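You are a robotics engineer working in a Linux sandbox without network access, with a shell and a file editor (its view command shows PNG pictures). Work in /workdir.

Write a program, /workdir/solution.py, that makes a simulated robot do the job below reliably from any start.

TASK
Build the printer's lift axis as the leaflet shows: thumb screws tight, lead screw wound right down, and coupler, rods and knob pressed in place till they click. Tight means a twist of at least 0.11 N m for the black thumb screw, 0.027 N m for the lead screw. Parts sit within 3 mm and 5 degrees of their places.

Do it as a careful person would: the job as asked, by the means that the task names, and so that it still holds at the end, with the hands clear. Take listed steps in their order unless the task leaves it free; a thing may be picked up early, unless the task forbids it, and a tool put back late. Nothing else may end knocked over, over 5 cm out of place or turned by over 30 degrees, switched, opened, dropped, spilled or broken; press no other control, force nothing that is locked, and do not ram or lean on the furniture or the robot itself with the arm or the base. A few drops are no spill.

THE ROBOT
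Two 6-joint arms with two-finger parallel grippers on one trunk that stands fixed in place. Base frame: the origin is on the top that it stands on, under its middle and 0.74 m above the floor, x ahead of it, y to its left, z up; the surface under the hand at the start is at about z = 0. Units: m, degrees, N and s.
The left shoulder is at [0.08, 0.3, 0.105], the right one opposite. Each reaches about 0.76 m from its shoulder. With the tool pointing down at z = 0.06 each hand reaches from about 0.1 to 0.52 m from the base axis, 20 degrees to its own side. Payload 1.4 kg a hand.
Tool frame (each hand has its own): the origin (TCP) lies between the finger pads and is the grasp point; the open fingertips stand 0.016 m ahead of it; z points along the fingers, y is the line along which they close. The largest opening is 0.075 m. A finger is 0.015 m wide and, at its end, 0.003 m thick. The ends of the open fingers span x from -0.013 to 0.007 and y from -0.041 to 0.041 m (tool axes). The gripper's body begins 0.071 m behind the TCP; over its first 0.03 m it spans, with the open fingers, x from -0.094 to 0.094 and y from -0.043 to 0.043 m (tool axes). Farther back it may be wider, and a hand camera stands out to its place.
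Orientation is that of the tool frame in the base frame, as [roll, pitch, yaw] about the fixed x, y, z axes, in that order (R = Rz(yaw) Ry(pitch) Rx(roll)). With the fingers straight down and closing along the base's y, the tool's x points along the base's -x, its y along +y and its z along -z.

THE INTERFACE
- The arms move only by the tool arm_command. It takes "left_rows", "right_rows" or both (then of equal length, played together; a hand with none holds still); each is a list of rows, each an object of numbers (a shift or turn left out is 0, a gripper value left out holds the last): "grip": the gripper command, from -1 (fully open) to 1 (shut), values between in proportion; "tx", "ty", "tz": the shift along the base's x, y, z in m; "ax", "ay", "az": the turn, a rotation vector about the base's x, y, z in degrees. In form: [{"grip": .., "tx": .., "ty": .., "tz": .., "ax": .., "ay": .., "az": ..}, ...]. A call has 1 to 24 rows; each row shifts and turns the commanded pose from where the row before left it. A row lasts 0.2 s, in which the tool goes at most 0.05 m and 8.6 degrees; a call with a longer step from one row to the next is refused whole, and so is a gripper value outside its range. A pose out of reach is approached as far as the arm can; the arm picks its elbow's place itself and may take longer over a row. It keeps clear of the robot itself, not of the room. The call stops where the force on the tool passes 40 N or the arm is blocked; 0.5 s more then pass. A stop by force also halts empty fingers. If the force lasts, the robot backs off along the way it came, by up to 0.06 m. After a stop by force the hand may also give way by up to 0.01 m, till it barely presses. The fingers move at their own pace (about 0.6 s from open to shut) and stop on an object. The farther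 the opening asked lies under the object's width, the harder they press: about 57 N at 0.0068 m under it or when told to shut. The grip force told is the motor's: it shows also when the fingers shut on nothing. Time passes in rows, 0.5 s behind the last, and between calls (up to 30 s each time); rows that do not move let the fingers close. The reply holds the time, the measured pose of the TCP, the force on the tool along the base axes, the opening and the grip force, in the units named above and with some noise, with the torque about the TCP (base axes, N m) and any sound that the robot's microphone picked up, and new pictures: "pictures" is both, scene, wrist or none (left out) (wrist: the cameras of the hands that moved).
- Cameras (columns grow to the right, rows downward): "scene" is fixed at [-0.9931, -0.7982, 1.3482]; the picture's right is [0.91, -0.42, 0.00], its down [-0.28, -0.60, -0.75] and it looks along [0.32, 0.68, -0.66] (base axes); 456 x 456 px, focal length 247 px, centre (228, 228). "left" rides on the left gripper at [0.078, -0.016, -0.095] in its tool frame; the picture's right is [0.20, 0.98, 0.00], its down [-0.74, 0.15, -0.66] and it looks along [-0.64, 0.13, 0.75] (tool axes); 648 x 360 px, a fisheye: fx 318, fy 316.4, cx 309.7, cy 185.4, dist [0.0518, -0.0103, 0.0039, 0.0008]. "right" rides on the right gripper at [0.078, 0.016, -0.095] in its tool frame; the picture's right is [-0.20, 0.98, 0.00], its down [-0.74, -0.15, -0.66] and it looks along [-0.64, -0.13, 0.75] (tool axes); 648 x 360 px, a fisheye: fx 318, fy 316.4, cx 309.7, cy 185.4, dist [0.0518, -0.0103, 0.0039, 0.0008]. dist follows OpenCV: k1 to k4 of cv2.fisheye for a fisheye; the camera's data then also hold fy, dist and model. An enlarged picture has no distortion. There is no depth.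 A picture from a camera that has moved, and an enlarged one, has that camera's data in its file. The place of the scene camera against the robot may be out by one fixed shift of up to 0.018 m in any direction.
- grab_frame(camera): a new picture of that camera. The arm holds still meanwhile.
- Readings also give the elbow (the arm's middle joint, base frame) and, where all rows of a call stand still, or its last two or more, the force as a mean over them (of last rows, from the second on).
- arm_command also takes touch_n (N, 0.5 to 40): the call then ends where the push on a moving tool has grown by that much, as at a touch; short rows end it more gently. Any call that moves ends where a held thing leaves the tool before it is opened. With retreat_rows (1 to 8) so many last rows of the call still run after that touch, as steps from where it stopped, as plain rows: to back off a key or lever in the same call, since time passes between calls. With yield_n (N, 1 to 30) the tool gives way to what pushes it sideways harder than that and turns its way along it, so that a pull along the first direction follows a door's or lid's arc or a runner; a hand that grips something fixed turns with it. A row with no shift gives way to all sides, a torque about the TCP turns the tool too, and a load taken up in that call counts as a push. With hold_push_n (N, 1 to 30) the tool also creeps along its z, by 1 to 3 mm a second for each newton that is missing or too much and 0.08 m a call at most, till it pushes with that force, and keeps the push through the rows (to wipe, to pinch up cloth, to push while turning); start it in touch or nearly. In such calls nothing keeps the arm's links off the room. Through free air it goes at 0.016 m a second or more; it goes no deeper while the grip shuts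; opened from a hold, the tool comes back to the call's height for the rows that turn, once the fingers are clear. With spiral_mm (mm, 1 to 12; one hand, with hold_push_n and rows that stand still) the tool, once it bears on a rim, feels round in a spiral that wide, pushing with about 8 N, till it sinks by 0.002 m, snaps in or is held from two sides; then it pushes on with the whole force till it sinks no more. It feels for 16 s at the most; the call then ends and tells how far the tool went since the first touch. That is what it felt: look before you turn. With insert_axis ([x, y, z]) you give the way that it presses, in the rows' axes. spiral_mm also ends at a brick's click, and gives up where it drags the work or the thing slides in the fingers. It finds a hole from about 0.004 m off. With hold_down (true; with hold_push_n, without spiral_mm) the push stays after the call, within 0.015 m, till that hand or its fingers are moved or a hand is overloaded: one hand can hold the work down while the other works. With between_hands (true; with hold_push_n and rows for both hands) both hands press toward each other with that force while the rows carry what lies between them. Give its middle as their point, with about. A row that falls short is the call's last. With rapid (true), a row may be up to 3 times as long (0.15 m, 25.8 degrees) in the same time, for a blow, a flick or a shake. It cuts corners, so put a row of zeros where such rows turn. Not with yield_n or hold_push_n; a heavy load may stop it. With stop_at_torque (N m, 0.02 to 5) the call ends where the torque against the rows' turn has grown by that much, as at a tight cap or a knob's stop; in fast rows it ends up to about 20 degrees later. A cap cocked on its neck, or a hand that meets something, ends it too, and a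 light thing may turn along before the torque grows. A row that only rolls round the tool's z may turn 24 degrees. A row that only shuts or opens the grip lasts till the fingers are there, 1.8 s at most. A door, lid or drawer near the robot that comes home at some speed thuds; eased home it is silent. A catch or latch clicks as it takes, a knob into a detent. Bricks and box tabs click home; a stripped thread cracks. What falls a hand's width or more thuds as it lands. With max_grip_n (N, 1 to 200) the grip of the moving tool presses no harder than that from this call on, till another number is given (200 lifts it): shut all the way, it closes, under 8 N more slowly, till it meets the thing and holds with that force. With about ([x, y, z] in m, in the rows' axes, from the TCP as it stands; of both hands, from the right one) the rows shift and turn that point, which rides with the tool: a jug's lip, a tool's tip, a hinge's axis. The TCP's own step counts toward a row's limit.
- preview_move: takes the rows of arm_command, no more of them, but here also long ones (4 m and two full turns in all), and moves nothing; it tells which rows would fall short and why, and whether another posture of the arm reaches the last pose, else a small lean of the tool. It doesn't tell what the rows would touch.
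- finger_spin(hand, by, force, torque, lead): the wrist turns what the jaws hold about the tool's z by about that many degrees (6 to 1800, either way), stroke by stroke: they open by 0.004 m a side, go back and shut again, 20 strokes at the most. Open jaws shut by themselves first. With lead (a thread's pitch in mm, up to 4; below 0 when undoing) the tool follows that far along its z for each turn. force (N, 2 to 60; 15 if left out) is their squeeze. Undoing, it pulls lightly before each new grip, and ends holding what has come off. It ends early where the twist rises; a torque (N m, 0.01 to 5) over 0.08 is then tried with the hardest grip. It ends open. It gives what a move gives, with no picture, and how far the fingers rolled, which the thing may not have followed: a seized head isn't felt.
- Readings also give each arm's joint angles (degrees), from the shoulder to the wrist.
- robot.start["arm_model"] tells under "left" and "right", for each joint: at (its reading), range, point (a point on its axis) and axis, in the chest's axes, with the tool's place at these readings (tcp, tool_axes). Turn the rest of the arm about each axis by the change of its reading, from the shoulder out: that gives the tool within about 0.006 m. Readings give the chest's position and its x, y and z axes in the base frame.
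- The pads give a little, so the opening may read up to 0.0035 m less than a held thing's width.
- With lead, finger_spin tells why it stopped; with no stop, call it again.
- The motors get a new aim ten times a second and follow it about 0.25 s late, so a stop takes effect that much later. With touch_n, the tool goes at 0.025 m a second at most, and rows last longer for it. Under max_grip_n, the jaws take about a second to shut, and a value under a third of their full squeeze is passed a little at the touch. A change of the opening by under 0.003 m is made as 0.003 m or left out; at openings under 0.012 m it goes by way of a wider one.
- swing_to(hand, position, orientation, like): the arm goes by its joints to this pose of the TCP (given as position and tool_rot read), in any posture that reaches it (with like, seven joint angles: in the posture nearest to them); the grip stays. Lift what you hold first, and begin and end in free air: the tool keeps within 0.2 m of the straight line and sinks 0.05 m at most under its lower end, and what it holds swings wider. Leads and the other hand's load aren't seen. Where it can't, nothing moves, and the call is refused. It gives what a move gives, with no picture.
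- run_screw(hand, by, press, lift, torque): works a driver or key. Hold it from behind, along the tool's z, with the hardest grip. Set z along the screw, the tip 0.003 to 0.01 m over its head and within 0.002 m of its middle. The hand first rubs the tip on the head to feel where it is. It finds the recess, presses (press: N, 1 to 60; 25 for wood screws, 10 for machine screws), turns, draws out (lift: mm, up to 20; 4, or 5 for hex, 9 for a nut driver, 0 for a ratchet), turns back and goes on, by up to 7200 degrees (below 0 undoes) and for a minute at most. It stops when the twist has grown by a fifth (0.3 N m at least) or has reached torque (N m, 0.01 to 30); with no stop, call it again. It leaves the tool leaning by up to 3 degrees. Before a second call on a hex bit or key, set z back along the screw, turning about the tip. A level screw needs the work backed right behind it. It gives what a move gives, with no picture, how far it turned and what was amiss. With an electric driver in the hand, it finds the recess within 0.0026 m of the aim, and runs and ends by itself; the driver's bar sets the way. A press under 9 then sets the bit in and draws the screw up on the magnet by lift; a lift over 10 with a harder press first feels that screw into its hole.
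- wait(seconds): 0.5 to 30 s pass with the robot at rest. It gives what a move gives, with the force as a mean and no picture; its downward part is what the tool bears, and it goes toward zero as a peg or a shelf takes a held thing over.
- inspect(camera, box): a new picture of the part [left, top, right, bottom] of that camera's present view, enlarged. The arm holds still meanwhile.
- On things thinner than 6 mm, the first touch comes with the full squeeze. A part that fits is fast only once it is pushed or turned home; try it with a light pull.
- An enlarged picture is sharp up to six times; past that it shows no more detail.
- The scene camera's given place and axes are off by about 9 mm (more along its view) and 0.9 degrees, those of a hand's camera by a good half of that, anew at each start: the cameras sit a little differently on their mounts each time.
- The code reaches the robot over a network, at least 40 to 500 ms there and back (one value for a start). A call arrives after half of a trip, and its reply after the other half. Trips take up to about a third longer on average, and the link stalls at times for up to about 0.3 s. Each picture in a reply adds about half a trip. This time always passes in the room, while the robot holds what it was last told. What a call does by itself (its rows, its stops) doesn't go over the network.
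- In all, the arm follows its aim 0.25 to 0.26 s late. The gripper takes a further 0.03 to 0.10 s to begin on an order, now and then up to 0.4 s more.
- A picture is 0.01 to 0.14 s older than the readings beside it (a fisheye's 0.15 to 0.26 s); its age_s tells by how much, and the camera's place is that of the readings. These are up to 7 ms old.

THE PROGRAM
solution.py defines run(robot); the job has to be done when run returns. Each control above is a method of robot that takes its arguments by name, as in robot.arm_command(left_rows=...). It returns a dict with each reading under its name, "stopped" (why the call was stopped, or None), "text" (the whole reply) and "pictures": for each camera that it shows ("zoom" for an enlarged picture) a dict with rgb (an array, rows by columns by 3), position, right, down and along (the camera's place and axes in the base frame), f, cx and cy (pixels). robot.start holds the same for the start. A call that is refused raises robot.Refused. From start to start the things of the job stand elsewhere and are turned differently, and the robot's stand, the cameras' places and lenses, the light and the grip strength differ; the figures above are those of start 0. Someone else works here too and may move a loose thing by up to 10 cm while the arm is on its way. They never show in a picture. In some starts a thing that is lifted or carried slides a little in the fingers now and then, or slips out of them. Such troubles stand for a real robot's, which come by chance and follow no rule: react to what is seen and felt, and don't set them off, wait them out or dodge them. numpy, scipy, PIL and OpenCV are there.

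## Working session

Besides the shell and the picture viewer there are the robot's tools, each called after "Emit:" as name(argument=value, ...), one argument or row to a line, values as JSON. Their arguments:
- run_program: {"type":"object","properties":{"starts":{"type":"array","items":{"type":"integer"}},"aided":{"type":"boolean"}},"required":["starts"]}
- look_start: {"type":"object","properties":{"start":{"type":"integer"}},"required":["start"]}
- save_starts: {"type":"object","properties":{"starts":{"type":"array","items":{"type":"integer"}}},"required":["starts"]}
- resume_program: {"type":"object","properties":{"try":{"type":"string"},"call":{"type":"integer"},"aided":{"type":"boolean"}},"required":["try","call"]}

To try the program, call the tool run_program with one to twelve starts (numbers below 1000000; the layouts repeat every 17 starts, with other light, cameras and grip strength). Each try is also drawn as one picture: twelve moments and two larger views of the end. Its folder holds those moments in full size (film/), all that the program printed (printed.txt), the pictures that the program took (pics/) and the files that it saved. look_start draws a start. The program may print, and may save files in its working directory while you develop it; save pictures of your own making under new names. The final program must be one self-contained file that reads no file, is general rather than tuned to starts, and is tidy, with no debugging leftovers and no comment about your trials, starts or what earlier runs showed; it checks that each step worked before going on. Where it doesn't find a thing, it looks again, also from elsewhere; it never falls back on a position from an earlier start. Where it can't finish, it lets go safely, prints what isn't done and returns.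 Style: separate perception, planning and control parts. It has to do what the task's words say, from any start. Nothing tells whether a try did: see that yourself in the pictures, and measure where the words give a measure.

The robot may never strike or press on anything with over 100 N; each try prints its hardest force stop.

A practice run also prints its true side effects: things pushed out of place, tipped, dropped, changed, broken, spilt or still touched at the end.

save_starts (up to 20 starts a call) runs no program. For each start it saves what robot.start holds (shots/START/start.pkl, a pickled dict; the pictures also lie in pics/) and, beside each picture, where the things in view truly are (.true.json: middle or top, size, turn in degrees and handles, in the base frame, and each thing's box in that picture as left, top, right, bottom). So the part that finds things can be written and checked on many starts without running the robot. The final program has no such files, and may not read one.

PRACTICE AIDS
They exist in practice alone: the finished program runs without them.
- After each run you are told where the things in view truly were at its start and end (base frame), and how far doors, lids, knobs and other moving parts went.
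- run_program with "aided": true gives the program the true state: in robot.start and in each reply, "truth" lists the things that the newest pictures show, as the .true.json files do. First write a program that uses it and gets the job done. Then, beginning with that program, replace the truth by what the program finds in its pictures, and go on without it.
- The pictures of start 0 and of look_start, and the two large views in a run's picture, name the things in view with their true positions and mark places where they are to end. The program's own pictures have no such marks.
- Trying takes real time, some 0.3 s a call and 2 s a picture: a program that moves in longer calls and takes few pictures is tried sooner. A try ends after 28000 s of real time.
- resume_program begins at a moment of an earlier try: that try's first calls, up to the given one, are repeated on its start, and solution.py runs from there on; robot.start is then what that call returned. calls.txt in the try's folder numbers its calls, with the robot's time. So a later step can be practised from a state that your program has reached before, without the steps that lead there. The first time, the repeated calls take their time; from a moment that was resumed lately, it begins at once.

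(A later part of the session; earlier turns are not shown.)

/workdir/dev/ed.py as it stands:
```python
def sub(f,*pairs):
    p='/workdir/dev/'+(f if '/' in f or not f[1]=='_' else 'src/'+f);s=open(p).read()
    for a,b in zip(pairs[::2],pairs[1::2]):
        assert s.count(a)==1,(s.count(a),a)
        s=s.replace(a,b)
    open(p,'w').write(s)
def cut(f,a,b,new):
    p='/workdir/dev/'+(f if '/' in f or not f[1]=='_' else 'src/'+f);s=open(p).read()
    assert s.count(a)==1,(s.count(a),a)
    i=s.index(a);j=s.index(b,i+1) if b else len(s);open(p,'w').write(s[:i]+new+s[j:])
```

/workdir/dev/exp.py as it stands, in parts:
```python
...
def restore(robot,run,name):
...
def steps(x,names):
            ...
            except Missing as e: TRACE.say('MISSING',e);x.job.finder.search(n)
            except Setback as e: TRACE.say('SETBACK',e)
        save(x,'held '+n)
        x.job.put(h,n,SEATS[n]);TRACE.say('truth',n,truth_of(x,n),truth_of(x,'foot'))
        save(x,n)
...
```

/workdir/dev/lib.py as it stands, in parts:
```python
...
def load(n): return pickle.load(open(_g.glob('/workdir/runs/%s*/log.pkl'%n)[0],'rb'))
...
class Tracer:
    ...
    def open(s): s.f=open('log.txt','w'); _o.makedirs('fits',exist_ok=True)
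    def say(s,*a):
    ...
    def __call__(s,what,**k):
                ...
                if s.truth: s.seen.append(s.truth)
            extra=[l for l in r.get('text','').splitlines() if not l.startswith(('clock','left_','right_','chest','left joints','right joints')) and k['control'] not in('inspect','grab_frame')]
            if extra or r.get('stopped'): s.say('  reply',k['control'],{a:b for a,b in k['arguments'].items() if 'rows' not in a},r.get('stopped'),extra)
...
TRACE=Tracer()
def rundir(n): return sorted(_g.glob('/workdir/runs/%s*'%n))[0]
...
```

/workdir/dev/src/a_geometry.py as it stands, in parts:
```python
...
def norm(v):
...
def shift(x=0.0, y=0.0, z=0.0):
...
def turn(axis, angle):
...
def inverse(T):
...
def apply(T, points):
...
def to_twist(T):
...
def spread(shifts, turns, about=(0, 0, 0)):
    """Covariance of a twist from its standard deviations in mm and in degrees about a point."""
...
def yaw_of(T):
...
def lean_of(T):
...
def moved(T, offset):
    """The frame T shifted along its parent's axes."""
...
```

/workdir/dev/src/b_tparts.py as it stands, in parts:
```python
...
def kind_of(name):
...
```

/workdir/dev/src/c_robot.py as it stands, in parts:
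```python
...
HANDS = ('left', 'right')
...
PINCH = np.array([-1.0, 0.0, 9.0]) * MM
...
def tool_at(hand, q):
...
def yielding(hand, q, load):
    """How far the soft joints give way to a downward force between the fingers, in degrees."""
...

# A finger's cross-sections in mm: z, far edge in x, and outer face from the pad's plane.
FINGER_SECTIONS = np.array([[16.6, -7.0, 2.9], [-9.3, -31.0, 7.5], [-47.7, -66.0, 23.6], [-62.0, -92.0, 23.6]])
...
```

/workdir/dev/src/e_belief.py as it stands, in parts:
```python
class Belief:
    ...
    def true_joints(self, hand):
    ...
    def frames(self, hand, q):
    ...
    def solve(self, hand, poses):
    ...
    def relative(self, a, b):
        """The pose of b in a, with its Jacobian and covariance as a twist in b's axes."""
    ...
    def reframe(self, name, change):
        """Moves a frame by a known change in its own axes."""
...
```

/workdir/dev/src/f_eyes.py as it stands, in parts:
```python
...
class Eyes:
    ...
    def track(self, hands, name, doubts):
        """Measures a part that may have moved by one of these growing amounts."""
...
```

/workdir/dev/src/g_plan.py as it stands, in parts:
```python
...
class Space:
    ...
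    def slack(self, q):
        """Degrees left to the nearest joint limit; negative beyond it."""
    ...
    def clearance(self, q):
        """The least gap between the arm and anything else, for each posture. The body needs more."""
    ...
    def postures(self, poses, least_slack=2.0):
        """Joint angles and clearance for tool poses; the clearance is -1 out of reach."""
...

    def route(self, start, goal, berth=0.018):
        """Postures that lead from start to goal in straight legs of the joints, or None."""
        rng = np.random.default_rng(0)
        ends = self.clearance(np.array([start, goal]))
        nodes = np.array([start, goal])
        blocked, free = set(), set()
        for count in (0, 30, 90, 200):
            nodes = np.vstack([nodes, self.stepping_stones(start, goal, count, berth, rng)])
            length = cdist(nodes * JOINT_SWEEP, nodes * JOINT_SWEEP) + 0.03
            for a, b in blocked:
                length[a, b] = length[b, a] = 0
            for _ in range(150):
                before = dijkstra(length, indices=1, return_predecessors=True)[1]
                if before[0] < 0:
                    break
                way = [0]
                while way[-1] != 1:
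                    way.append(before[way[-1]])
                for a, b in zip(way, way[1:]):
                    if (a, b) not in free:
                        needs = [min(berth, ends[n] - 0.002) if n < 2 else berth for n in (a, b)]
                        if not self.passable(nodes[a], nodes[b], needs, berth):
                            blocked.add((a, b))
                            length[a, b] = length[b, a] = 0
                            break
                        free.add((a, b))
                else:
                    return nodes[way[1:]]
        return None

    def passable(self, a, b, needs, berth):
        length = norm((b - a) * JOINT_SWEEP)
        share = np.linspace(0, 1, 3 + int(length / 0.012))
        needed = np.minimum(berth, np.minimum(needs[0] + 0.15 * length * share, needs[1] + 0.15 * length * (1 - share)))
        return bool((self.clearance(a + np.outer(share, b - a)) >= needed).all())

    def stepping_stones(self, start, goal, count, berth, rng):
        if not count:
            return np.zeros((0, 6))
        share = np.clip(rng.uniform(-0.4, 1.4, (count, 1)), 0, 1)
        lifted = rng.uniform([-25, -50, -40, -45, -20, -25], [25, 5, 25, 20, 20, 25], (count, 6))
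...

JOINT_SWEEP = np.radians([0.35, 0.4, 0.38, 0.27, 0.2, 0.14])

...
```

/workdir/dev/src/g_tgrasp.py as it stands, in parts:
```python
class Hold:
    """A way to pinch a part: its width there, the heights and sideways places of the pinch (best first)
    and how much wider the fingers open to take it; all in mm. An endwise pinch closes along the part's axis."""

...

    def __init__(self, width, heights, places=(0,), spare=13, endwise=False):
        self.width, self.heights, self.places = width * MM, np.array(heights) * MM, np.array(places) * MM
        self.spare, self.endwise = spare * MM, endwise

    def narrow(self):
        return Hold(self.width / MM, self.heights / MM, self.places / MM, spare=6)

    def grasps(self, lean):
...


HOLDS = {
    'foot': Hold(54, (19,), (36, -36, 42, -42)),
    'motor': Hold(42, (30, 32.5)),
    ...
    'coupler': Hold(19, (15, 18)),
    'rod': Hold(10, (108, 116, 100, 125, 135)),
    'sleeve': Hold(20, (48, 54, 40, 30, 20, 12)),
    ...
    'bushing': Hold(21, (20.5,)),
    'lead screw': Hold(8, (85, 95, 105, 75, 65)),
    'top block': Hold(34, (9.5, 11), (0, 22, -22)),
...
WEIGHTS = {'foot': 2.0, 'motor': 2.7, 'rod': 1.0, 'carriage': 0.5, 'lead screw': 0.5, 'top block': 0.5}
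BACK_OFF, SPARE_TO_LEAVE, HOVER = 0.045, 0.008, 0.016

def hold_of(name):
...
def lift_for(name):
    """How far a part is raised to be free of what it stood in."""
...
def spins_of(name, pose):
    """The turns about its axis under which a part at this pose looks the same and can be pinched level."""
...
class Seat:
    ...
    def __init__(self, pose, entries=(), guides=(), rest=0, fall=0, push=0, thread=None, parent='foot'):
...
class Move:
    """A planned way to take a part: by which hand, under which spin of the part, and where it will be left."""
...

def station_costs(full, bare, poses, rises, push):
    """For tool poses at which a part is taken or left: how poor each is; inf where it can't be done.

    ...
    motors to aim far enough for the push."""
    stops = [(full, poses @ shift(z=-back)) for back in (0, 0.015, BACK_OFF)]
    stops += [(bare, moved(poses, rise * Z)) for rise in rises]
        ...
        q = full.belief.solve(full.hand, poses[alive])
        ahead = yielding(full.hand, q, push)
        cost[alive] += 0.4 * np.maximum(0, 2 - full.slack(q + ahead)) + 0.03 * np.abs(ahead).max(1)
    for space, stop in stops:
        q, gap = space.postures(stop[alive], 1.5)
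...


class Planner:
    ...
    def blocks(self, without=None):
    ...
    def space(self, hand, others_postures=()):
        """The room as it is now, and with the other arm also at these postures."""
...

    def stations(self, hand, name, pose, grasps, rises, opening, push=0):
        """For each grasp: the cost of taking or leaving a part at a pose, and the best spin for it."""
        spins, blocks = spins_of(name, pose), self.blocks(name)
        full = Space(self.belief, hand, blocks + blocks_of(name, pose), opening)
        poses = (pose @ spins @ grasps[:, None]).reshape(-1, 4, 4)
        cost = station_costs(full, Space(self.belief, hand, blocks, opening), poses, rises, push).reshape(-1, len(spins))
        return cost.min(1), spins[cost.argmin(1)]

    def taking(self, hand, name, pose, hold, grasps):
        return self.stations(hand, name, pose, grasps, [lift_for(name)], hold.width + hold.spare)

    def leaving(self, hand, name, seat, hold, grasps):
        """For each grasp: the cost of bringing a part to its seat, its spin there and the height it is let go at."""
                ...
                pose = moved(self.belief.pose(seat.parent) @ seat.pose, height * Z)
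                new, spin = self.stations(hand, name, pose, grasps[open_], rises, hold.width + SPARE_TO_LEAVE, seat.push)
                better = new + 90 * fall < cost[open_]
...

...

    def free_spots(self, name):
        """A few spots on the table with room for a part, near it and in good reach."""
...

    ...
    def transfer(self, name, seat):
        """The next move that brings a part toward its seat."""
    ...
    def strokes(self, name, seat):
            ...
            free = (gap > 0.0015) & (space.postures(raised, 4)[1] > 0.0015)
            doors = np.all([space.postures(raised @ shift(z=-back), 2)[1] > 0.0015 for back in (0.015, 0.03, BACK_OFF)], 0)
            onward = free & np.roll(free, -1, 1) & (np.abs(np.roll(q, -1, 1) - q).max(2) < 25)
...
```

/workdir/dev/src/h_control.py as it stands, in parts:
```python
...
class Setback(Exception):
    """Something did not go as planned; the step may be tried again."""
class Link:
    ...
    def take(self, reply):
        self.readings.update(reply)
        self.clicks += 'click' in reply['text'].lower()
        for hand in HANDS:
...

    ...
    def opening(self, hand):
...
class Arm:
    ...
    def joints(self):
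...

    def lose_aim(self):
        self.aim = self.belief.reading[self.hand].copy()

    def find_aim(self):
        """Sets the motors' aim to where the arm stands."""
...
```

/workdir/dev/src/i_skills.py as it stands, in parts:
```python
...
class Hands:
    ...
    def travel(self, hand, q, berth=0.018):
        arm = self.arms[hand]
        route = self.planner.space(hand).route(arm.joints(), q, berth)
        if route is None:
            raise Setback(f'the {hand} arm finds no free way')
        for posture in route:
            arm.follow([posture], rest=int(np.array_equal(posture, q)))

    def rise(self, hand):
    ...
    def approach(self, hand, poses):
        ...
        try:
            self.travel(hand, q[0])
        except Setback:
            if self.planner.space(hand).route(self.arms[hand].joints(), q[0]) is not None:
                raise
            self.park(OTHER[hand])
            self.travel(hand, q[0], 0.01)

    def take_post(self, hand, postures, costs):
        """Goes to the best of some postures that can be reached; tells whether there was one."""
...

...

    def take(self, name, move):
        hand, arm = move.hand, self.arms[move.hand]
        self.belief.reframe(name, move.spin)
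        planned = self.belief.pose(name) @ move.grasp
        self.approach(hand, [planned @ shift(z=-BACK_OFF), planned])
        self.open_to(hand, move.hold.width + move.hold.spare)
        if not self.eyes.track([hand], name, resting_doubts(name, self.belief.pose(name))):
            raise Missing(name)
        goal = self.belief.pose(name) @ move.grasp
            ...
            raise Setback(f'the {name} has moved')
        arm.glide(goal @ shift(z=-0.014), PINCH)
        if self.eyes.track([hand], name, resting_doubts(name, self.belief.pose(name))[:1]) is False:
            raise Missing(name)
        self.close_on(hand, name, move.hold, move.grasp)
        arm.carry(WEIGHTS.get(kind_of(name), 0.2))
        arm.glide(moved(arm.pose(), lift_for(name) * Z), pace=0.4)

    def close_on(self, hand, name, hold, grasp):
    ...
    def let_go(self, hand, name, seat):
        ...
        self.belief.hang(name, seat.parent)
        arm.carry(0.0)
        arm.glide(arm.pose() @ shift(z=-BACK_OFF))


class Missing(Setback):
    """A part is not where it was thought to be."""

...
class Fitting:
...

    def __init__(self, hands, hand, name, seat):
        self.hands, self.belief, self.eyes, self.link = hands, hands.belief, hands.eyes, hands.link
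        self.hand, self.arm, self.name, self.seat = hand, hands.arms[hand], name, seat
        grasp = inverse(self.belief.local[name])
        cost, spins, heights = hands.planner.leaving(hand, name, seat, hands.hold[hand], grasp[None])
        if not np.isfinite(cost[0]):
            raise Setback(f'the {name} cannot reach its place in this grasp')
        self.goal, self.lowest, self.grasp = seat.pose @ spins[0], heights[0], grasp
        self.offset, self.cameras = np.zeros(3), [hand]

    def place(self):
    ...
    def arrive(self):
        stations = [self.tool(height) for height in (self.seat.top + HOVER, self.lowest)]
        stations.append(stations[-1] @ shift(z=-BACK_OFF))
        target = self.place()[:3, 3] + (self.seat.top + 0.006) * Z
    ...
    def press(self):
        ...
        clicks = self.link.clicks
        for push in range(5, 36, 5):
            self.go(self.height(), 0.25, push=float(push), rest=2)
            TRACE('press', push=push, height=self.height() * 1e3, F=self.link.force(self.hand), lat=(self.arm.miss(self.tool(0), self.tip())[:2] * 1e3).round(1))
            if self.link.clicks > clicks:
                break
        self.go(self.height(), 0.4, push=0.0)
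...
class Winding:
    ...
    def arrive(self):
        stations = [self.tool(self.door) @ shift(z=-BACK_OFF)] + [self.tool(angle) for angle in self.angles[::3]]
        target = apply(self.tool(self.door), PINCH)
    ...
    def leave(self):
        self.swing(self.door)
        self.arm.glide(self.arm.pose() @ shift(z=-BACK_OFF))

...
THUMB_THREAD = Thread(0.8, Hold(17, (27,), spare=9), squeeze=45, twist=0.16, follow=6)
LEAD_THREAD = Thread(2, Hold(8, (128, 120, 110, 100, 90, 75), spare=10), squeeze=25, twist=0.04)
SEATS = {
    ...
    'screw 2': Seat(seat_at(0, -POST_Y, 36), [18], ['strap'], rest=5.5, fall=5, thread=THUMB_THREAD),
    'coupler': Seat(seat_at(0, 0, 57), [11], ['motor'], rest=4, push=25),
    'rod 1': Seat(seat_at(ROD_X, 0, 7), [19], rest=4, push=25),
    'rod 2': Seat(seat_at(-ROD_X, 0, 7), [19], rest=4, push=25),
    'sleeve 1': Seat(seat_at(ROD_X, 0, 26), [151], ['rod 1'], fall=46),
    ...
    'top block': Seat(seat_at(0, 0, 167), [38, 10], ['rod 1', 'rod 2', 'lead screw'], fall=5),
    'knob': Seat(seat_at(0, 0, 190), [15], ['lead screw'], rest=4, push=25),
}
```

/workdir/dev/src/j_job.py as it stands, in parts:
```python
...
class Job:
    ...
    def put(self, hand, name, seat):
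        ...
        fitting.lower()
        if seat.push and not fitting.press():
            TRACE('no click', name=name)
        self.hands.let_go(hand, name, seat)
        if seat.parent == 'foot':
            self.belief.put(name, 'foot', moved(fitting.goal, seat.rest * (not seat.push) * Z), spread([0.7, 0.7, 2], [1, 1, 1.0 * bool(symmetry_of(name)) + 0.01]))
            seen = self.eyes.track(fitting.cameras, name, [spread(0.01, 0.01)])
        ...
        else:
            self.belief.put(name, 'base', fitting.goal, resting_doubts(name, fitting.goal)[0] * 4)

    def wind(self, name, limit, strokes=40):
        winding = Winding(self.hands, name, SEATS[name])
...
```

Emit:
resume_program(
  try="025_start3",
  call=212,
  aided=true,
)

```text
start 3: the program ran to its end; ended at 1113 s after 418 calls; force stops 0; side effects: none; picture: runs/026_start3/film.png
truly, at the start (base frame, m): axis foot middle [0.283, -0.061, 0.023], turned -80.0 degrees; lift motor middle [0.391, 0.055, 0.03], turned -92.0 degrees; motor strap middle [0.255, 0.181, 0.004], turned -116.0 degrees; stop sleeve middle [0.231, -0.181, 0.03], turned -173.0 degrees; stop sleeve middle [0.191, 0.071, 0.03], turned -48.0 degrees; brass bushing middle [0.386, -0.072, 0.012], turned 156.0 degrees; lift carriage middle [0.284, -0.264, 0.01], turned -143.0 degrees; top block middle [0.067, -0.129, 0.009], turned -137.0 degrees; black thumb screw middle [0.412, -0.262, 0.026], turned 90.0 degrees; guide rod middle [0.412, -0.136, 0.09], turned 90.0 degrees; black thumb screw middle [0.406, -0.354, 0.009], turned -76.0 degrees; guide rod middle [0.412, -0.178, 0.09], turned 90.0 degrees; shaft coupler middle [0.268, 0.073, 0.01], turned 39.0 degrees; lead screw middle [0.412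, -0.22, 0.073], turned 90.0 degrees; jog knob middle [0.318, 0.083, 0.009], turned 126.0 degrees; filament drive wheel middle [0.38, 0.372, 0.009], turned 90.0 degrees
truly, at the end (base frame, m): axis foot middle [0.284, -0.063, 0.023], turned -79.0 degrees; lift motor middle [0.284, -0.063, 0.038], turned -169.0 degrees; motor strap middle [0.284, -0.063, 0.05], turned 100.0 degrees; stop sleeve middle [0.231, -0.181, 0.03], turned -173.0 degrees; brass bushing middle [0.17, -0.144, 0.012], turned 88.0 degrees; stop sleeve middle [0.191, 0.071, 0.03], turned -48.0 degrees; brass bushing middle [0.386, -0.072, 0.012], turned 156.0 degrees; lift carriage middle [0.284, -0.264, 0.01], turned -143.0 degrees; top block middle [0.067, -0.129, 0.009], turned -137.0 degrees; black thumb screw middle [0.254, -0.069, 0.053], turned -21.0 degrees; guide rod middle [0.412, -0.136, 0.09], turned 90.0 degrees; black thumb screw middle [0.314, -0.057, 0.053], turned -121.0 degrees; guide rod middle [0.412, -0.178, 0.09], turned 90.0 degrees; shaft coupler middle [0.284, -0.063, 0.069], turned -81.0 degrees; lead screw middle [0.412, -0.22, 0.073], turned 90.0 degrees; jog knob middle [0.318, 0.083, 0.009], turned 126.0 degrees
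^^^^
  File "/workdir/dev/src/j_job.py", line 26, in put
    fitting = Fitting(self.hands, hand, name, seat)
  File "/workdir/dev/src/i_skills.py", line 156, in __init__
    raise Setback(f'the {name} cannot reach its place in this grasp')
lib.Setback: the rod 1 cannot reach its place in this grasp
```

```bash
cd /workdir; W=190 dev/lg 026 | sed -e "s/\['stopped in.*//" | head -100
```

```text
[212 313] move name=screw 2 hand=right cost=7.343 tilt=90.0 pinch=[0.0035 0.     0.027 ] relay=[0.415, -0.364, 0.002]
[223 333] gripped name=screw 2 w=0.0154 miss=[-0.2  0.4  0.6]
[231 347] lowered name=screw 2 height=-1.6916 floor=0.0 F=[-0.6  0.5  2.5]
[233 349] move name=screw 2 hand=right cost=4.3249 tilt=44.0 pinch=[-0.0014  0.      0.0284] relay=False
[242 363] gripped name=screw 2 w=0.0157 miss=[-0.1 -0.1  0.4]
[243 364] CHECKPOINT held screw 2 243
[255 386] enter name=screw 2 attempt=0 miss=0.2433 past=5.8993 F=[ 0.5 -1.   1. ]
[257 388] lowered name=screw 2 height=5.2266 floor=5.5 F=[-1.  -1.8  3.1]
[260 391] seated name=screw 2 seen=True off=[ 0.1 -0.3  4.2 -0.2  0.4 -0. ]
[260 391] truth screw 2 ([0.314, -0.055, 0.058], -124.0, 0, 'est', [0.3132, -0.054, 0.0567], 41.6, 0.5) ([0.283, -0.06, 0.023], -80.0, 0, 'est', [0.2827, -0.0602, 0.0227], 101.6, 0.2)
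[260 391] CHECKPOINT screw 2 260
[273 420] stroke name=screw 1 height=3.4816 turned=229.3089 twist=-0.01 F=[1.4 1.9 2.5] miss=[-1.4  2.2  0.7]
[282 435]   reply arm_command {'stop_at_torque': 0.07} stopped in row 5 (right hand): the torque grew by the amount asked; the commanded pose is now the measured one 
[282 437] stroke name=screw 1 height=3.4403 turned=18.5763 twist=0.04 F=[0.7 0.5 0.8] miss=[ 3.4 -0.6  1.4]
[294 457] stroke name=screw 1 height=2.6913 turned=229.403 twist=0.08 F=[2.1 0.2 1.6] miss=[-0.8  0.7  1. ]
[304 480] stroke name=screw 1 height=2.1831 turned=228.6839 twist=0.07 F=[0.5 1.  3.7] miss=[-1.   1.4  0.5]
[312 506] stroke name=screw 1 height=1.6721 turned=229.9781 twist=-0.01 F=[1.1 0.6 2.5] miss=[-1.1  1.4  0.3]
[321 518]   reply arm_command {'stop_at_torque': 0.07} stopped in row 7 (right hand): the torque grew by the amount asked; the commanded pose is now the measured one 
[321 520] stroke name=screw 1 height=1.4465 turned=35.5786 twist=-0.05 F=[-1.5 -0.3  0.5] miss=[ 0.2  0.1 -0.3]
[328 538] stroke name=screw 1 height=0.937 turned=229.2726 twist=0.01 F=[2.7 2.5 1.9] miss=[-2.  2. -1.]
[336 562] stroke name=screw 1 height=0.4282 turned=228.971 twist=0.1 F=[ 0.5 -0.1  3.5] miss=[-2.1  2.   0.2]
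[346 575]   reply arm_command {'stop_at_torque': 0.07} stopped in row 4 (right hand): the torque grew by the amount asked; the commanded pose is now the measured one 
[346 576] stroke name=screw 1 height=0.5223 turned=8.2454 twist=-0.02 F=[0.  0.6 0.3] miss=[ 0.4  0.7 -0.2]
[353 594] stroke name=screw 1 height=0.0132 turned=229.1369 twist=0.0 F=[1.9 0.3 1.5] miss=[-2.3  1.9  0.8]
[362 617] stroke name=screw 1 height=-0.4948 turned=228.5924 twist=0.03 F=[2.1 0.  1.7] miss=[-2.   1.6  0.2]
[375 643] stroke name=screw 1 height=-0.9362 turned=229.5905 twist=0.06 F=[ 2.3 -0.5  1.5] miss=[-1.9  1.4  0.4]
[383 671] stroke name=screw 1 height=-1.0 turned=228.9228 twist=0.12 F=[ 0.7 -1.3  2. ] miss=[-2.1  1.4 -0.7]
[392 684]   reply arm_command {'stop_at_torque': 0.07} stopped in row 2 (right hand): the torque grew by the amount asked; the commanded pose is now the measured one 
[392 686] stroke name=screw 1 height=-1.0 turned=1.5123 twist=-0.09 F=[0.4 1.2 0. ] miss=[-0.1  0.6  0.6]
[403 693]   reply arm_command {'stop_at_torque': 0.07} stopped in row 2 (right hand): the torque grew by the amount asked; the commanded pose is now the measured one 
[403 694] stroke name=screw 1 height=-1.4183 turned=1.767 twist=-0.03 F=[-0.8  0.3 -0.2] miss=[ 0.4 -0.1  0.7]
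[408 698]   reply arm_command {'stop_at_torque': 0.07} stopped in row 3 (right hand): the torque grew by the amount asked; the commanded pose is now the measured one 
[408 699] stroke name=screw 1 height=-1.4183 turned=2.2493 twist=-0.05 F=[ 0.9 -0.6  1. ] miss=[ 0.1  0.2 -0. ]
[412 706] CHECKPOINT snug 412
[423 728] stroke name=screw 2 height=3.3792 turned=229.4009 twist=0.02 F=[ 1.  -0.2  0.8] miss=[-0.4  0.9  0.1]
[431 750] stroke name=screw 2 height=2.8686 turned=229.7801 twist=0.02 F=[-0.6 -0.4  2.2] miss=[-0.8  1.5 -0.3]
[444 772] stroke name=screw 2 height=2.941 turned=229.1877 twist=0.0 F=[1.7 0.2 1.3] miss=[-2.5  3.1  1.5]
[452 795] stroke name=screw 2 height=2.4319 turned=229.1108 twist=0.04 F=[ 1.9 -0.3  1.1] miss=[-2.2  2.6  0.3]
[462 820] stroke name=screw 2 height=1.923 turned=229.0406 twist=0.02 F=[-1.3 -0.4  3. ] miss=[-1.9  2.1  0.6]
[470 829] fit#38 left screw 2 sup 0.45 n 31 surprise 1.3 BAD [-0.2 -0.   0.4  0.1  0.1 -0. ]
[475 844] stroke name=screw 2 height=1.1727 turned=228.8628 twist=0.02 F=[0.3 1.  3.3] miss=[-2.   2.6  1.1]
[484 866] stroke name=screw 2 height=0.6639 turned=228.9542 twist=0.06 F=[ 1.5 -0.3  2.6] miss=[-2.   1.9  0.6]
[494 891] stroke name=screw 2 height=0.1551 turned=228.9574 twist=0.07 F=[ 1.9 -0.4  2.7] miss=[-1.9  1.7  0.8]
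[507 916] stroke name=screw 2 height=-0.0255 turned=228.8177 twist=0.07 F=[0.8 0.6 3.8] miss=[-2.1  2.1  1.1]
[514 928]   reply arm_command {'stop_at_torque': 0.15} stopped in row 21 (right hand): the torque grew by the amount asked; the commanded pose is now the measured one 
[514 936] stroke name=screw 2 height=-0.3099 turned=127.9936 twist=-0.02 F=[-0.7  0.2 -0.5] miss=[-2.4 -0.3 -0.3]
[522 946]   reply arm_command {'stop_at_torque': 0.15} stopped in row 3 (right hand): the torque grew by the amount asked; the commanded pose is now the measured one 
[522 948] stroke name=screw 2 height=-0.3207 turned=4.8626 twist=-0.03 F=[-0.4  1.6  1.1] miss=[ 1.2 -0.2  0.1]
[530 953]   reply arm_command {'stop_at_torque': 0.15} stopped in row 3 (right hand): the torque grew by the amount asked; the commanded pose is now the measured one 
[530 954] stroke name=screw 2 height=-0.2067 turned=7.9679 twist=0.0 F=[0.3 1.3 1. ] miss=[0.5 0.  0.5]
[545 972]   reply arm_command {'stop_at_torque': 0.15} stopped in row 2 (right hand): the torque grew by the amount asked; the commanded pose is now the measured one 
[545 973] stroke name=screw 1 height=-1.3153 turned=1.6461 twist=-0.03 F=[ 0.4 -0.4 -0.2] miss=[ 0.1 -0.3  0.6]
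[552 979]   reply arm_command {'stop_at_torque': 0.15} stopped in row 2 (right hand): the torque grew by the amount asked; the commanded pose is now the measured one 
[552 980] stroke name=screw 1 height=-1.3153 turned=1.3742 twist=-0.01 F=[-0.5 -0.1  1.2] miss=[ 0.3 -0.1 -0.1]
[562 987]   reply arm_command {'stop_at_torque': 0.15} stopped in row 3 (right hand): the torque grew by the amount asked; the commanded pose is now the measured one 
[562 988] stroke name=screw 1 height=-1.294 turned=1.64 twist=-0.03 F=[ 0.5  0.8 -2.1] miss=[ 0.9 -0.1 -0.4]
[566 995] CHECKPOINT tight 566
[566 995] move name=coupler hand=left cost=6.8033 tilt=44.0 pinch=[0.0014 0.     0.0164] relay=False
[569 997] fit#53 left coupler sup 0.05 n 159 surprise 0.9 BAD [ 0.4  0.1 -0.7 -0.1 -0.1 -0. ]
[570 997] hunt name=coupler merit=0.0483 change=[-0.3  8.4 -5.   7.3  0.1 -0.1]
[570 997] fit#54 left coupler sup 0.05 n 159 surprise 0.1 BAD [-0.  -0.   0.3  0.2  0.   0. ]
[570 997] hunt name=coupler merit=0.0479 change=[ 0.   8.1 -3.5  6.8 -0.1  0.1]
[570 997] fit#55 left coupler sup 0.05 n 160 surprise 0.1 BAD [-0.   0.   0.1 -0.1  0.  -0. ]
[570 997] hunt name=coupler merit=0.0416 change=[ 0.3  2.6 -2.2 -0.2 -0.  -0. ]
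[570 997] fit#56 left coupler sup 0.04 n 160 surprise 0.8 BAD [ 0.   2.6  0.   0.4 -0.  -0. ]
[570 997] MISSING the coupler is not where it was
[579 1016] identify name=coupler merits=[(0.86, 90, 92), (0.85, 90, 92), (0.79, 90, -88), (0.4, 0, 0)]
[583 1024] bore width=10.4 angle=25.0982
[583 1024] move name=coupler hand=left cost=6.7779 tilt=55.0 pinch=[-0.0016  0.      0.0161] relay=False
[596 1040] gripped name=coupler w=0.0178 miss=[-2.3 -0.1 -1.2]
[597 1041] CHECKPOINT held coupler 597
[614 1063] enter name=coupler attempt=0 miss=2.3117 past=3.4477 F=[-0.3 -0.1  0.4]
[616 1066] lowered name=coupler height=7.4013 floor=4.0 F=[-3.2  2.4  6.4]
[617 1069] press push=5 height=1.429 F=[-0.1 -1.3  2.2] lat=[-1.1 -1.7]
[618 1071] press push=10 height=1.4678 F=[ 0.9 -1.5  9.3] lat=[ 0.  -1.5]
[619 1071]   reply arm_command {} stopped in row 9 (left hand): the arm was blocked; the commanded pose is now the measured one ['heard: snap', 'stops so far: 1', 'stopped in row 9 (left han
[619 1074] press push=15 height=7.4061 F=[-1.9  3.   4.7] lat=[ 2.1 -6.5]
[620 1074]   reply arm_command {} stopped in row 21 (left hand): the arm was blocked; the commanded pose is now the measured one ['stops so far: 2', 'stopped in row 21 (left hand): the arm w
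[620 1080] press push=20 height=10.3059 F=[-1.7  0.7  1.8] lat=[ 3.1 -8.6]
[621 1080]   reply arm_command {} stopped in row 24 (left hand): the arm was blocked; the commanded pose is now the measured one ['stops so far: 3', 'stopped in row 24 (left hand): the arm w
[621 1085] press push=25 height=13.3378 F=[-3.7  4.2  7.3] lat=[  5.1 -10.5]
[622 1085]   reply arm_command {} stopped in row 24 (left hand): the arm was blocked; the commanded pose is now the measured one ['stops so far: 4', 'stopped in row 24 (left hand): the arm w
[622 1091] press push=30 height=16.5701 F=[-2.1  2.1  6.4] lat=[  8.  -12.2]
[623 1091]   reply arm_command {} stopped in row 24 (left hand): the arm was blocked; the commanded pose is now the measured one ['stops so far: 5', 'stopped in row 24 (left hand): the arm w
[623 1097] press push=35 height=19.8125 F=[-0.7  0.9  4. ] lat=[  9.3 -14.5]
[624 1097]   reply arm_command {} stopped in row 18 (left hand): the arm was blocked; the commanded pose is now the measured one ['stops so far: 6', 'stopped in row 18 (left hand): the arm w
[624 1101] no click name=coupler
[625 1101]   reply arm_command {'max_grip_n': 200} None ['stops so far: 6']
[626 1103]   reply arm_command {} None ['stops so far: 6']
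[628 1104] seated name=coupler seen=True off=[ 2.1  0.7 -1.7  0.5 -0.4  0. ]
[628 1104] truth coupler ([0.284, -0.063, 0.069], -81.0, 0, 'est', [0.2839, -0.0606, 0.0687], -48.8, 0.8) ([0.284, -0.063, 0.023], -79.0, 0, 'est', [0.2823, -0.0596, 0.0231], 101.2, 0.2)
[628 1104] CHECKPOINT coupler 628
[628 1104] move name=rod 1 hand=right cost=1.246 tilt=10.0 pinch=[0.    0.    0.108] relay=False
[629 1104]   reply arm_command {} None ['stops so far: 6']
[630 1109]   reply arm_command {} None ['stops so far: 6']
[630 1113] SETBACK the right arm finds no free way
[630 1113] move name=rod 1 hand=right cost=1.246 tilt=10.0 pinch=[0.    0.    0.108] relay=False
[630 1113] SETBACK the right arm finds no free way
[630 1113] move name=rod 1 hand=right cost=1.246 tilt=10.0 pinch=[0.    0.    0.108] relay=False
[630 1113] SETBACK the right arm finds no free way
```

```bash
cd /workdir/dev; grep -m1 "heard" ../runs/026_start3/log.txt | cut -c1-600; cat > t.py <<'E'
from exp import *
x,_=pickle.load(open(rundir('026_start3')+'/held coupler.ck','rb'))
b=x.belief;print('held at',b.reading['left'].round(),b.errors['left'][0].round(1))
F=Fitting(x.hands,'left','coupler',SEATS['coupler']);q=b.solve('left',F.tool(0));print('seat',q.round(),b.solve('left',F.tool(0.013)).round())
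for p in(10,15,20):
    y=yielding('left',q,p);d=to_twist(inverse(tool_at('left',q))@tool_at('left',q+y));print(p,y.round(1),norm(d[:3]),np.degrees(norm(d[3:])))
x,_=pickle.load(open(rundir('026_start3')+'/coupler.ck','rb'));b=x.belief
m=x.planner.transfer('rod 1',SEATS['rod 1']);b.reframe('rod 1',m.spin);P=b.pose('rod 1')@m.grasp
sp=x.planner.space('right');q=b.solve('right',P@shift(z=-BACK_OFF));print(q.round(),sp.clearance(np.array([b.true_joints('right'),q])),x.link.opening('right'),b.true_joints('right').round(),b.true_joints('left').round())
sp.other=None;print(sp.clearance(np.array([b.true_joints('right'),q])))
print(sp.route(b.true_joints('right'),q),P.round(3))
E
python3 t.py
```

```text
[619 1071]   reply arm_command {} stopped in row 9 (left hand): the arm was blocked; the commanded pose is now the measured one ['heard: snap', 'stops so far: 1', 'stopped in row 9 (left hand): the arm was blocked; the commanded pose is now the measured one']
held at [  2.  11. 129.  44.  40. -92.] [-0.9  0.7 -0.2 -1.7 -3.4  1.1]
seat [-60.   2. 130.  -5.  -8.  -7.] [-60.   0. 128.  -2.  -8.  -7.]
10 [ 0.   2.9  2.8 10.   0.7  0. ] 0.08132109795388454 15.730753006426818
15 [ 0.   4.3  4.3 15.   1.   0.1] 0.12040722885200804 23.59575997297563
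20 [ 0.   5.8  5.7 19.9  1.3  0.1] 0.15820500374147553 31.46042789926529
[ 26.  24.  65.  82.  -4. -19.] [0.03   0.0073] 0.0254 [ 13. -10. 115.  67. -48. -62.] [-61.  -5. 131.   9.  -9.  -7.]
[0.03   0.0073]
None [[-0.693 -0.712  0.119  0.411]
 [-0.702  0.703  0.119 -0.136]
 [-0.168 -0.001 -0.986  0.12 ]
 [ 0.     0.     0.     1.   ]]
```

```bash
cd /workdir/dev; cat > /tmp/e.py <<'E'
import sys;sys.path.insert(0,'/workdir/dev')
from ed import *
cut('g_plan.py',"    def route(","JOINT_SWEEP =",'''    def route(self, start, goal, berth=0.018):
        """Postures that lead from start to goal in straight legs of the joints, or None.

        The way keeps a berth from all things, but near its ends only as much as these have."""
        rng, nodes = np.random.default_rng(0), np.array([start, goal])
        at_ends, blocked, free = self.clearance(nodes) - 0.002, set(), set()

        def clear(q):
            needed = (at_ends + 0.15 * cdist(q * JOINT_SWEEP, np.array([start, goal]) * JOINT_SWEEP)).min(1)
            return self.clearance(q) >= np.minimum(berth, needed)

        for count in (0, 30, 90, 200):
            stones = self.stepping_stones(start, goal, count, rng)
            nodes = np.vstack([nodes, stones[clear(stones)]]) if len(stones) else nodes
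            lengths = cdist(nodes * JOINT_SWEEP, nodes * JOINT_SWEEP) + 0.03
            for a, b in blocked:
                lengths[a, b] = lengths[b, a] = 0
            for _ in range(200):
                before, way = dijkstra(lengths, indices=1, return_predecessors=True)[1], [0]
                if before[0] < 0:
                    break
                while way[-1] != 1:
                    way.append(before[way[-1]])
                for a, b in zip(way, way[1:]):
                    if (a, b) not in free and not clear(np.linspace(nodes[a], nodes[b], int(lengths[a, b] / 0.012))).all():
                        blocked.add((a, b))
                        lengths[a, b] = lengths[b, a] = 0
                        break
                    free.add((a, b))
                else:
                    return nodes[way[1:]]
        return None

    def stepping_stones(self, start, goal, count, rng):
        """Postures between two others and above them, and some a little way from either."""
        if not count:
            return np.zeros((0, 6))
        share = np.clip(rng.uniform(-0.4, 1.4, (count, 1)), 0, 1)
        lifted = rng.uniform([-25, -50, -40, -45, -20, -25], [25, 5, 25, 20, 20, 25], (count, 6))
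        q = start + share * (goal - start) + lifted * rng.uniform(0.2, 1.2, (count, 1))
        near = []
        for T in self.belief.frames(self.hand, np.array([start, goal]))[:, 6]:
            near += [moved(T, rise * Z) for rise in (0.03, 0.06, 0.1) if count < 50]
            for back, aside, tilt in rng.uniform([0, -0.08, -25], [0.08, 0.03, 25], (count // 6, 3)):
                near.append(T @ shift(aside, 0, -back) @ turn(Y, tilt))
        q = np.vstack([q, self.belief.solve(self.hand, np.array(near))])
        return q[self.slack(q) > 2]


''')
sub('g_tgrasp.py',
'''    and how much wider the fingers open to take it; all in mm. An endwise pinch closes along the part's axis."""''',
'''    how much wider the fingers open to take it and the way they leave it by, in the tool's axes; all in mm.
    An endwise pinch closes along the part's axis."""''',
"spare=13, endwise=False):","spare=13, way_out=(0, 0, -45), endwise=False):",
"""        self.spare, self.endwise = spare * MM, endwise

    def narrow(self):
        return Hold(self.width / MM, self.heights / MM, self.places / MM, spare=6)
""","""        self.spare, self.way_out, self.endwise = spare * MM, np.array(way_out) * MM, endwise

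    def narrow(self):
        return Hold(self.width / MM, self.heights / MM, self.places / MM, 6, self.way_out / MM)

    def backed(self, poses, share=1.0):
        return poses @ shift(*share * self.way_out)
""",
"HOLDS = {\n","SIDEWAYS = (-30, 0, -10)\nHOLDS = {\n",
"Hold(10, (108, 116, 100, 125, 135))","Hold(10, (108, 116, 100, 125, 135), way_out=SIDEWAYS)",
"Hold(8, (85, 95, 105, 75, 65))","Hold(8, (85, 95, 105, 75, 65), way_out=SIDEWAYS)",
"BACK_OFF, SPARE_TO_LEAVE, HOVER = 0.045, 0.008, 0.016","SPARE_TO_LEAVE, HOVER = 0.008, 0.016",
"def station_costs(full, bare, poses, rises, push):","def station_costs(full, bare, hold, poses, rises, push):",
"[(full, poses @ shift(z=-back)) for back in (0, 0.015, BACK_OFF)]","[(full, hold.backed(poses, share)) for share in (0, 0.33, 1)]",
"""        ahead = yielding(full.hand, q, push)
        cost[alive] += 0.4 * np.maximum(0, 2 - full.slack(q + ahead)) + 0.03 * np.abs(ahead).max(1)
""","""        ahead = yielding(full.hand, q, push)
        cost[alive] += 0.4 * np.maximum(0, 2 - full.slack(q + ahead)) + (push / strongest_push(full.hand, q)) ** 2
""",
"def stations(self, hand, name, pose, grasps, rises, opening, push=0):","def stations(self, hand, name, pose, hold, grasps, rises, spare, push=0):",
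"""        spins, blocks = spins_of(name, pose), self.blocks(name)
""","""        spins, blocks, opening = spins_of(name, pose), self.blocks(name), hold.width + spare
""","blocks, opening), poses, rises, push)","blocks, opening), hold, poses, rises, push)",
"self.stations(hand, name, pose, grasps, [lift_for(name)], hold.width + hold.spare)","self.stations(hand, name, pose, hold, grasps, [lift_for(name)], hold.spare)",
"self.stations(hand, name, pose, grasps[open_], rises, hold.width + SPARE_TO_LEAVE, seat.push)","self.stations(hand, name, pose, hold, grasps[open_], rises, SPARE_TO_LEAVE, seat.push / 2)",
"[space.postures(raised @ shift(z=-back), 2)[1] > 0.0015 for back in (0.015, 0.03, BACK_OFF)]","[space.postures(hold.backed(raised, share), 2)[1] > 0.0015 for share in (0.33, 0.67, 1)]",
"""    def free_spots(""",'''    def pressing(self, name, seat):
        """The best way to pinch a part that rests on its seat, so as to push it home; or None."""
        hold, moves = hold_of(name), []
        grasps, costs = hold.grasps(0.0)
        for hand in HANDS:
            cost, spins = self.stations(hand, name, self.belief.pose(name), hold, grasps, [], SPARE_TO_LEAVE, 2 * seat.push)
            best = (cost + costs).argmin()
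            moves.append(Move(cost[best] + costs[best], hand, hold, grasps[best], spins[best], seat))
        return min((move for move in moves if move.cost < np.inf), key=lambda move: move.cost, default=None)

    def free_spots(''')
sub('c_robot.py',"""# A finger's cross-sections""",'''def strongest_push(hand, q):
    """The downward push, in N, beyond which the motors' aim lies so far ahead that the arm counts as blocked."""
    give = tool_at(hand, q + yielding(hand, q, 1.0)) - tool_at(hand, q)
    return 0.085 / np.linalg.norm(give[..., :3, 3], axis=-1)


# A finger's cross-sections''')
sub('h_control.py',"self.clicks += 'click' in reply['text'].lower()","self.clicks += any(line.startswith('heard') and ('snap' in line or 'click' in line) for line in reply['text'].splitlines())",
"""    def lose_aim(self):
        self.aim = self.belief.reading[self.hand].copy()
""","""    def lose_aim(self):
        self.aim, self.push = self.belief.reading[self.hand].copy(), 0.0
        self.belief.load[self.hand] = self.weight
""")
sub('i_skills.py',"""    def take(self, name, move):
""","""    def take(self, name, move):
        self.grasp(name, move)
        arm = self.arms[move.hand]
        arm.carry(WEIGHTS.get(kind_of(name), 0.2))
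        arm.glide(moved(arm.pose(), lift_for(name) * Z), pace=0.4)

    def grasp(self, name, move):
""","[planned @ shift(z=-BACK_OFF), planned]","[move.hold.backed(planned), planned]","arm.glide(goal @ shift(z=-0.014), PINCH)","arm.glide(move.hold.backed(goal, 0.35), PINCH)",
"""        self.close_on(hand, name, move.hold, move.grasp)
        arm.carry(WEIGHTS.get(kind_of(name), 0.2))
        arm.glide(moved(arm.pose(), lift_for(name) * Z), pace=0.4)
""","""        self.close_on(hand, name, move.hold, move.grasp)
""","""        arm.carry(0.0)
        arm.glide(arm.pose() @ shift(z=-BACK_OFF))
""","""        arm.carry(0.0)
        arm.glide(self.hold[hand].backed(arm.pose()))
""","stations.append(stations[-1] @ shift(z=-BACK_OFF))","stations.append(self.hands.hold[self.hand].backed(stations[-1]))",
"[self.tool(self.door) @ shift(z=-BACK_OFF)]","[self.thread.hold.backed(self.tool(self.door))]","self.arm.glide(self.arm.pose() @ shift(z=-BACK_OFF))","self.arm.glide(self.thread.hold.backed(self.arm.pose()))",
"75), spare=10)","75), spare=10, way_out=SIDEWAYS)",
"""        for push in range(5, 36, 5):
            self.go(self.height(), 0.25, push=float(push), rest=2)
""","""        for push in np.arange(4, min(34, strongest_push(self.hand, self.arm.joints())), 3):
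            reply = self.go(self.height(), 0.25, push=push, rest=2)
""","            if self.link.clicks > clicks:\n                break","            if self.link.clicks > clicks or reply['stopped']:\n                break",
"[11], ['motor'], rest=4, push=25)","[11], ['motor'], rest=2, push=16)","[19], rest=4, push=25),\n    'rod 2'","[19], rest=2, push=20),\n    'rod 2'","[19], rest=4, push=25),\n    'sl","[19], rest=2, push=20),\n    'sl",
"['lead screw'], rest=4, push=25)","['lead screw'], rest=2, push=16)")
sub('j_job.py',"""        if seat.push and not fitting.press():
            TRACE('no click', name=name)
        self.hands.let_go(hand, name, seat)
""","""        clicked = seat.push and fitting.press()
        self.hands.let_go(hand, name, seat)
""","""            self.belief.put(name, 'foot', moved(fitting.goal, seat.rest * (not seat.push) * Z)""","""            self.belief.put(name, 'foot', moved(fitting.goal, seat.rest * (not clicked) * Z)""",
"""        else:
            self.belief.put(name, 'base'""","""            if seat.push and not clicked:
                self.press(name)
        else:
            self.belief.put(name, 'base'""","""    def wind(""","""    def press(self, name):
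        seat = SEATS[name]
        move = self.planner.pressing(name, seat)
        TRACE('pressing', name=name, hand=move.hand, cost=move.cost, tilt=180 - lean_of(move.grasp), pinch=apply(move.grasp, PINCH))
        self.hands.grasp(name, move)
        fitting = Fitting(self.hands, move.hand, name, seat, in_place=True)
        clicked = fitting.press()
        self.hands.let_go(move.hand, name, seat)
        self.belief.put(name, 'foot', moved(fitting.goal, seat.rest * (not clicked) * Z), spread([0.7, 0.7, 2], [1, 1, 0.01]))
        seen = self.eyes.track(fitting.cameras, name, [spread(0.01, 0.01)])
        TRACE('seated', name=name, clicked=clicked, seen=seen, off=(to_twist(inverse(fitting.goal) @ self.belief.local[name]) * [1e3, 1e3, 1e3, 57.3, 57.3, 57.3]).round(1))

    def wind(""")
sub('i_skills.py',"""    def __init__(self, hands, hand, name, seat):
        self.hands, self.belief, self.eyes, self.link = hands, hands.belief, hands.eyes, hands.link
        self.hand, self.arm, self.name, self.seat = hand, hands.arms[hand], name, seat
        grasp = inverse(self.belief.local[name])
        cost, spins, heights = hands.planner.leaving(hand, name, seat, hands.hold[hand], grasp[None])
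        if not np.isfinite(cost[0]):
            raise Setback(f'the {name} cannot reach its place in this grasp')
        self.goal, self.lowest, self.grasp = seat.pose @ spins[0], heights[0], grasp
        self.offset, self.cameras = np.zeros(3), [hand]
""","""    def __init__(self, hands, hand, name, seat, in_place=False):
        self.hands, self.belief, self.eyes, self.link = hands, hands.belief, hands.eyes, hands.link
        self.hand, self.arm, self.name, self.seat = hand, hands.arms[hand], name, seat
        self.grasp, self.offset, self.cameras = inverse(self.belief.local[name]), np.zeros(3), [hand]
        if in_place:
            pose = self.belief.relative(seat.parent, name)[0]
            self.goal, self.lowest = seat.pose @ turn(Z, yaw_of(inverse(seat.pose) @ pose)), 0.0
            return
        cost, spins, heights = hands.planner.leaving(hand, name, seat, hands.hold[hand], self.grasp[None])
        if not np.isfinite(cost[0]):
            raise Setback(f'the {name} cannot reach its place in this grasp')
        self.goal, self.lowest = seat.pose @ spins[0], heights[0]
""")
sub('lib.py',"'left joints','right joints'))","'left joints','right joints','stops so far','stopped in'))")
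sub('exp.py',"""            except Setback as e: TRACE.say('SETBACK',e)
""","""            except Setback as e: TRACE.say('SETBACK',e)
        else: raise Setback('gave up')
""")
E
python3 /tmp/e.py; grep -n BACK_OFF src/*; cat > t.py <<'E'
from exp import *
x,_=pickle.load(open(rundir('026_start3')+'/coupler.ck','rb'));b=x.belief
m=x.planner.transfer('rod 1',SEATS['rod 1']);b.reframe('rod 1',m.spin);P=b.pose('rod 1')@m.grasp
sp=x.planner.space('right')
for G in(P@shift(z=-0.045),m.hold.backed(P)):
    q=b.solve('right',G);t=time.time();print(sp.clearance(q),sp.route(b.true_joints('right'),q),time.time()-t)
m=x.planner.pressing('coupler',SEATS['coupler']);print(m.hand,m.cost,lean_of(m.grasp),strongest_push(m.hand,b.solve(m.hand,b.pose('coupler')@m.spin@m.grasp)))
E
python3 t.py;  cat > /workdir/solution.py <<'E'
import sys; sys.path.insert(0,'/workdir/dev')
from exp import *
@guarded
def run(robot):
    x=restore(robot,'026_start3','tight');TRACE.quiet=()
    steps(x,list(SEATS)[4:12])
E
```

```text
[0.0073] None 1.5344605445861816
[0.0163] [[ 27.3108   6.7267  76.1227  67.4539 -17.7509 -33.9101]
 [ 25.699   31.2392  59.5261  76.1311  -8.5573 -16.7139]
 [ 27.7735  31.2138  60.92    79.0738  -3.6972 -17.2307]] 0.05713820457458496
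right 0.8610055554062723 180.0 46.23299765333914
```

```bash
cd /workdir/dev; cat > /tmp/e.py <<'E'
import sys;sys.path.insert(0,'/workdir/dev')
from ed import *
sub('g_plan.py',"""            needed = (at_ends + 0.15 * cdist(q * JOINT_SWEEP, np.array([start, goal]) * JOINT_SWEEP)).min(1)
""","""            away = cdist(q * JOINT_SWEEP, np.array([start, goal]) * JOINT_SWEEP)
            needed = (at_ends + np.maximum(0, 0.2 * away - 0.008)).min(1)
""")
cut('i_skills.py',"        try:\n            self.travel(hand, q[0])","    def take_post",'''        try:
            self.travel(hand, q[0])
        except NoWay:
            self.park(OTHER[hand])
            self.travel(hand, q[0])

''')
sub('i_skills.py',"""        route = self.planner.space(hand).route(arm.joints(), q, berth)
        if route is None:
            raise Setback(f'the {hand} arm finds no free way')
        for posture in route:
            arm.follow([posture], rest=int(np.array_equal(posture, q)))
""","""        space = self.planner.space(hand)
        for share in (1.0, 0.55, 0.25):
            route = space.route(arm.joints(), q, share * berth)
            if route is not None:
                for posture in route:
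                    arm.follow([posture], min(1.0, 2 * share), rest=int(np.array_equal(posture, q)))
                return
        raise NoWay(f'the {hand} arm finds no free way')
""","class Missing(Setback):",'''class NoWay(Setback):
    """An arm is hemmed in."""


class Missing(Setback):''')
E
python3 /tmp/e.py; python3 t.py
```

```text
[0.0073] [[ 23.7456  11.8615  61.9173  84.3878  -7.0513 -25.3305]
 [ 26.1036  23.8714  65.0044  82.4422  -3.9508 -18.8848]] 0.03183746337890625
[0.0163] [[ 27.3108   6.7267  76.1227  67.4539 -17.7509 -33.9101]
 [ 25.699   31.2392  59.5261  76.1311  -8.5573 -16.7139]
 [ 27.7735  31.2138  60.92    79.0738  -3.6972 -17.2307]] 0.0441744327545166
right 0.8610055554062723 180.0 46.23299765333914
```

Emit:
resume_program(
  try="026_start3",
  call=566,
  aided=true,
)

```text
start 3: the program ran to its end; ended at 962 s after 5 calls; force stops 0; side effects: none; picture: runs/027_start3/film.png
truly, at the start (base frame, m): axis foot middle [0.283, -0.061, 0.023], turned -80.0 degrees; lift motor middle [0.391, 0.055, 0.03], turned -92.0 degrees; motor strap middle [0.255, 0.181, 0.004], turned -116.0 degrees; stop sleeve middle [0.231, -0.181, 0.03], turned -173.0 degrees; stop sleeve middle [0.191, 0.071, 0.03], turned -48.0 degrees; brass bushing middle [0.386, -0.072, 0.012], turned 156.0 degrees; lift carriage middle [0.284, -0.264, 0.01], turned -143.0 degrees; top block middle [0.067, -0.129, 0.009], turned -137.0 degrees; black thumb screw middle [0.412, -0.262, 0.026], turned 90.0 degrees; guide rod middle [0.412, -0.136, 0.09], turned 90.0 degrees; black thumb screw middle [0.406, -0.354, 0.009], turned -76.0 degrees; guide rod middle [0.412, -0.178, 0.09], turned 90.0 degrees; shaft coupler middle [0.268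, 0.073, 0.01], turned 39.0 degrees; lead screw middle [0.412, -0.22, 0.073], turned 90.0 degrees; jog knob middle [0.318, 0.083, 0.009], turned 126.0 degrees; filament drive wheel middle [0.38, 0.372, 0.009], turned 90.0 degrees
truly, at the end (base frame, m): axis foot middle [0.28, -0.06, 0.023], turned -83.0 degrees; lift motor middle [0.28, -0.059, 0.038], turned -173.0 degrees; motor strap middle [0.281, -0.059, 0.05], turned 97.0 degrees; stop sleeve middle [0.231, -0.181, 0.03], turned -173.0 degrees; brass bushing middle [0.17, -0.144, 0.012], turned 88.0 degrees; stop sleeve middle [0.191, 0.071, 0.03], turned -48.0 degrees; brass bushing middle [0.386, -0.072, 0.012], turned 156.0 degrees; lift carriage middle [0.284, -0.264, 0.01], turned -143.0 degrees; top block middle [0.067, -0.129, 0.009], turned -137.0 degrees; black thumb screw middle [0.249, -0.063, 0.053], turned 33.0 degrees; guide rod middle [0.412, -0.136, 0.09], turned 90.0 degrees; black thumb screw middle [0.311, -0.056, 0.056], turned -46.0 degrees; guide rod middle [0.412, -0.178, 0.09], turned 90.0 degrees; shaft coupler middle [0.32, 0.159, 0.01], turned -1.0 degrees; lead screw middle [0.412, -0.22, 0.073], turned 90.0 degrees; jog knob middle [0.318, 0.083, 0.009], turned 126.0 degrees
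f.link.call('arm_command', **{self.hand + '_rows': rows[first:first + 24]}, **options)
  File "/workdir/dev/src/h_control.py", line 33, in call
    raise Setback(f'{control} was refused: {refusal}') from refusal
lib.Setback: arm_command was refused: row 2 steps farther than a row can; nothing moved
```

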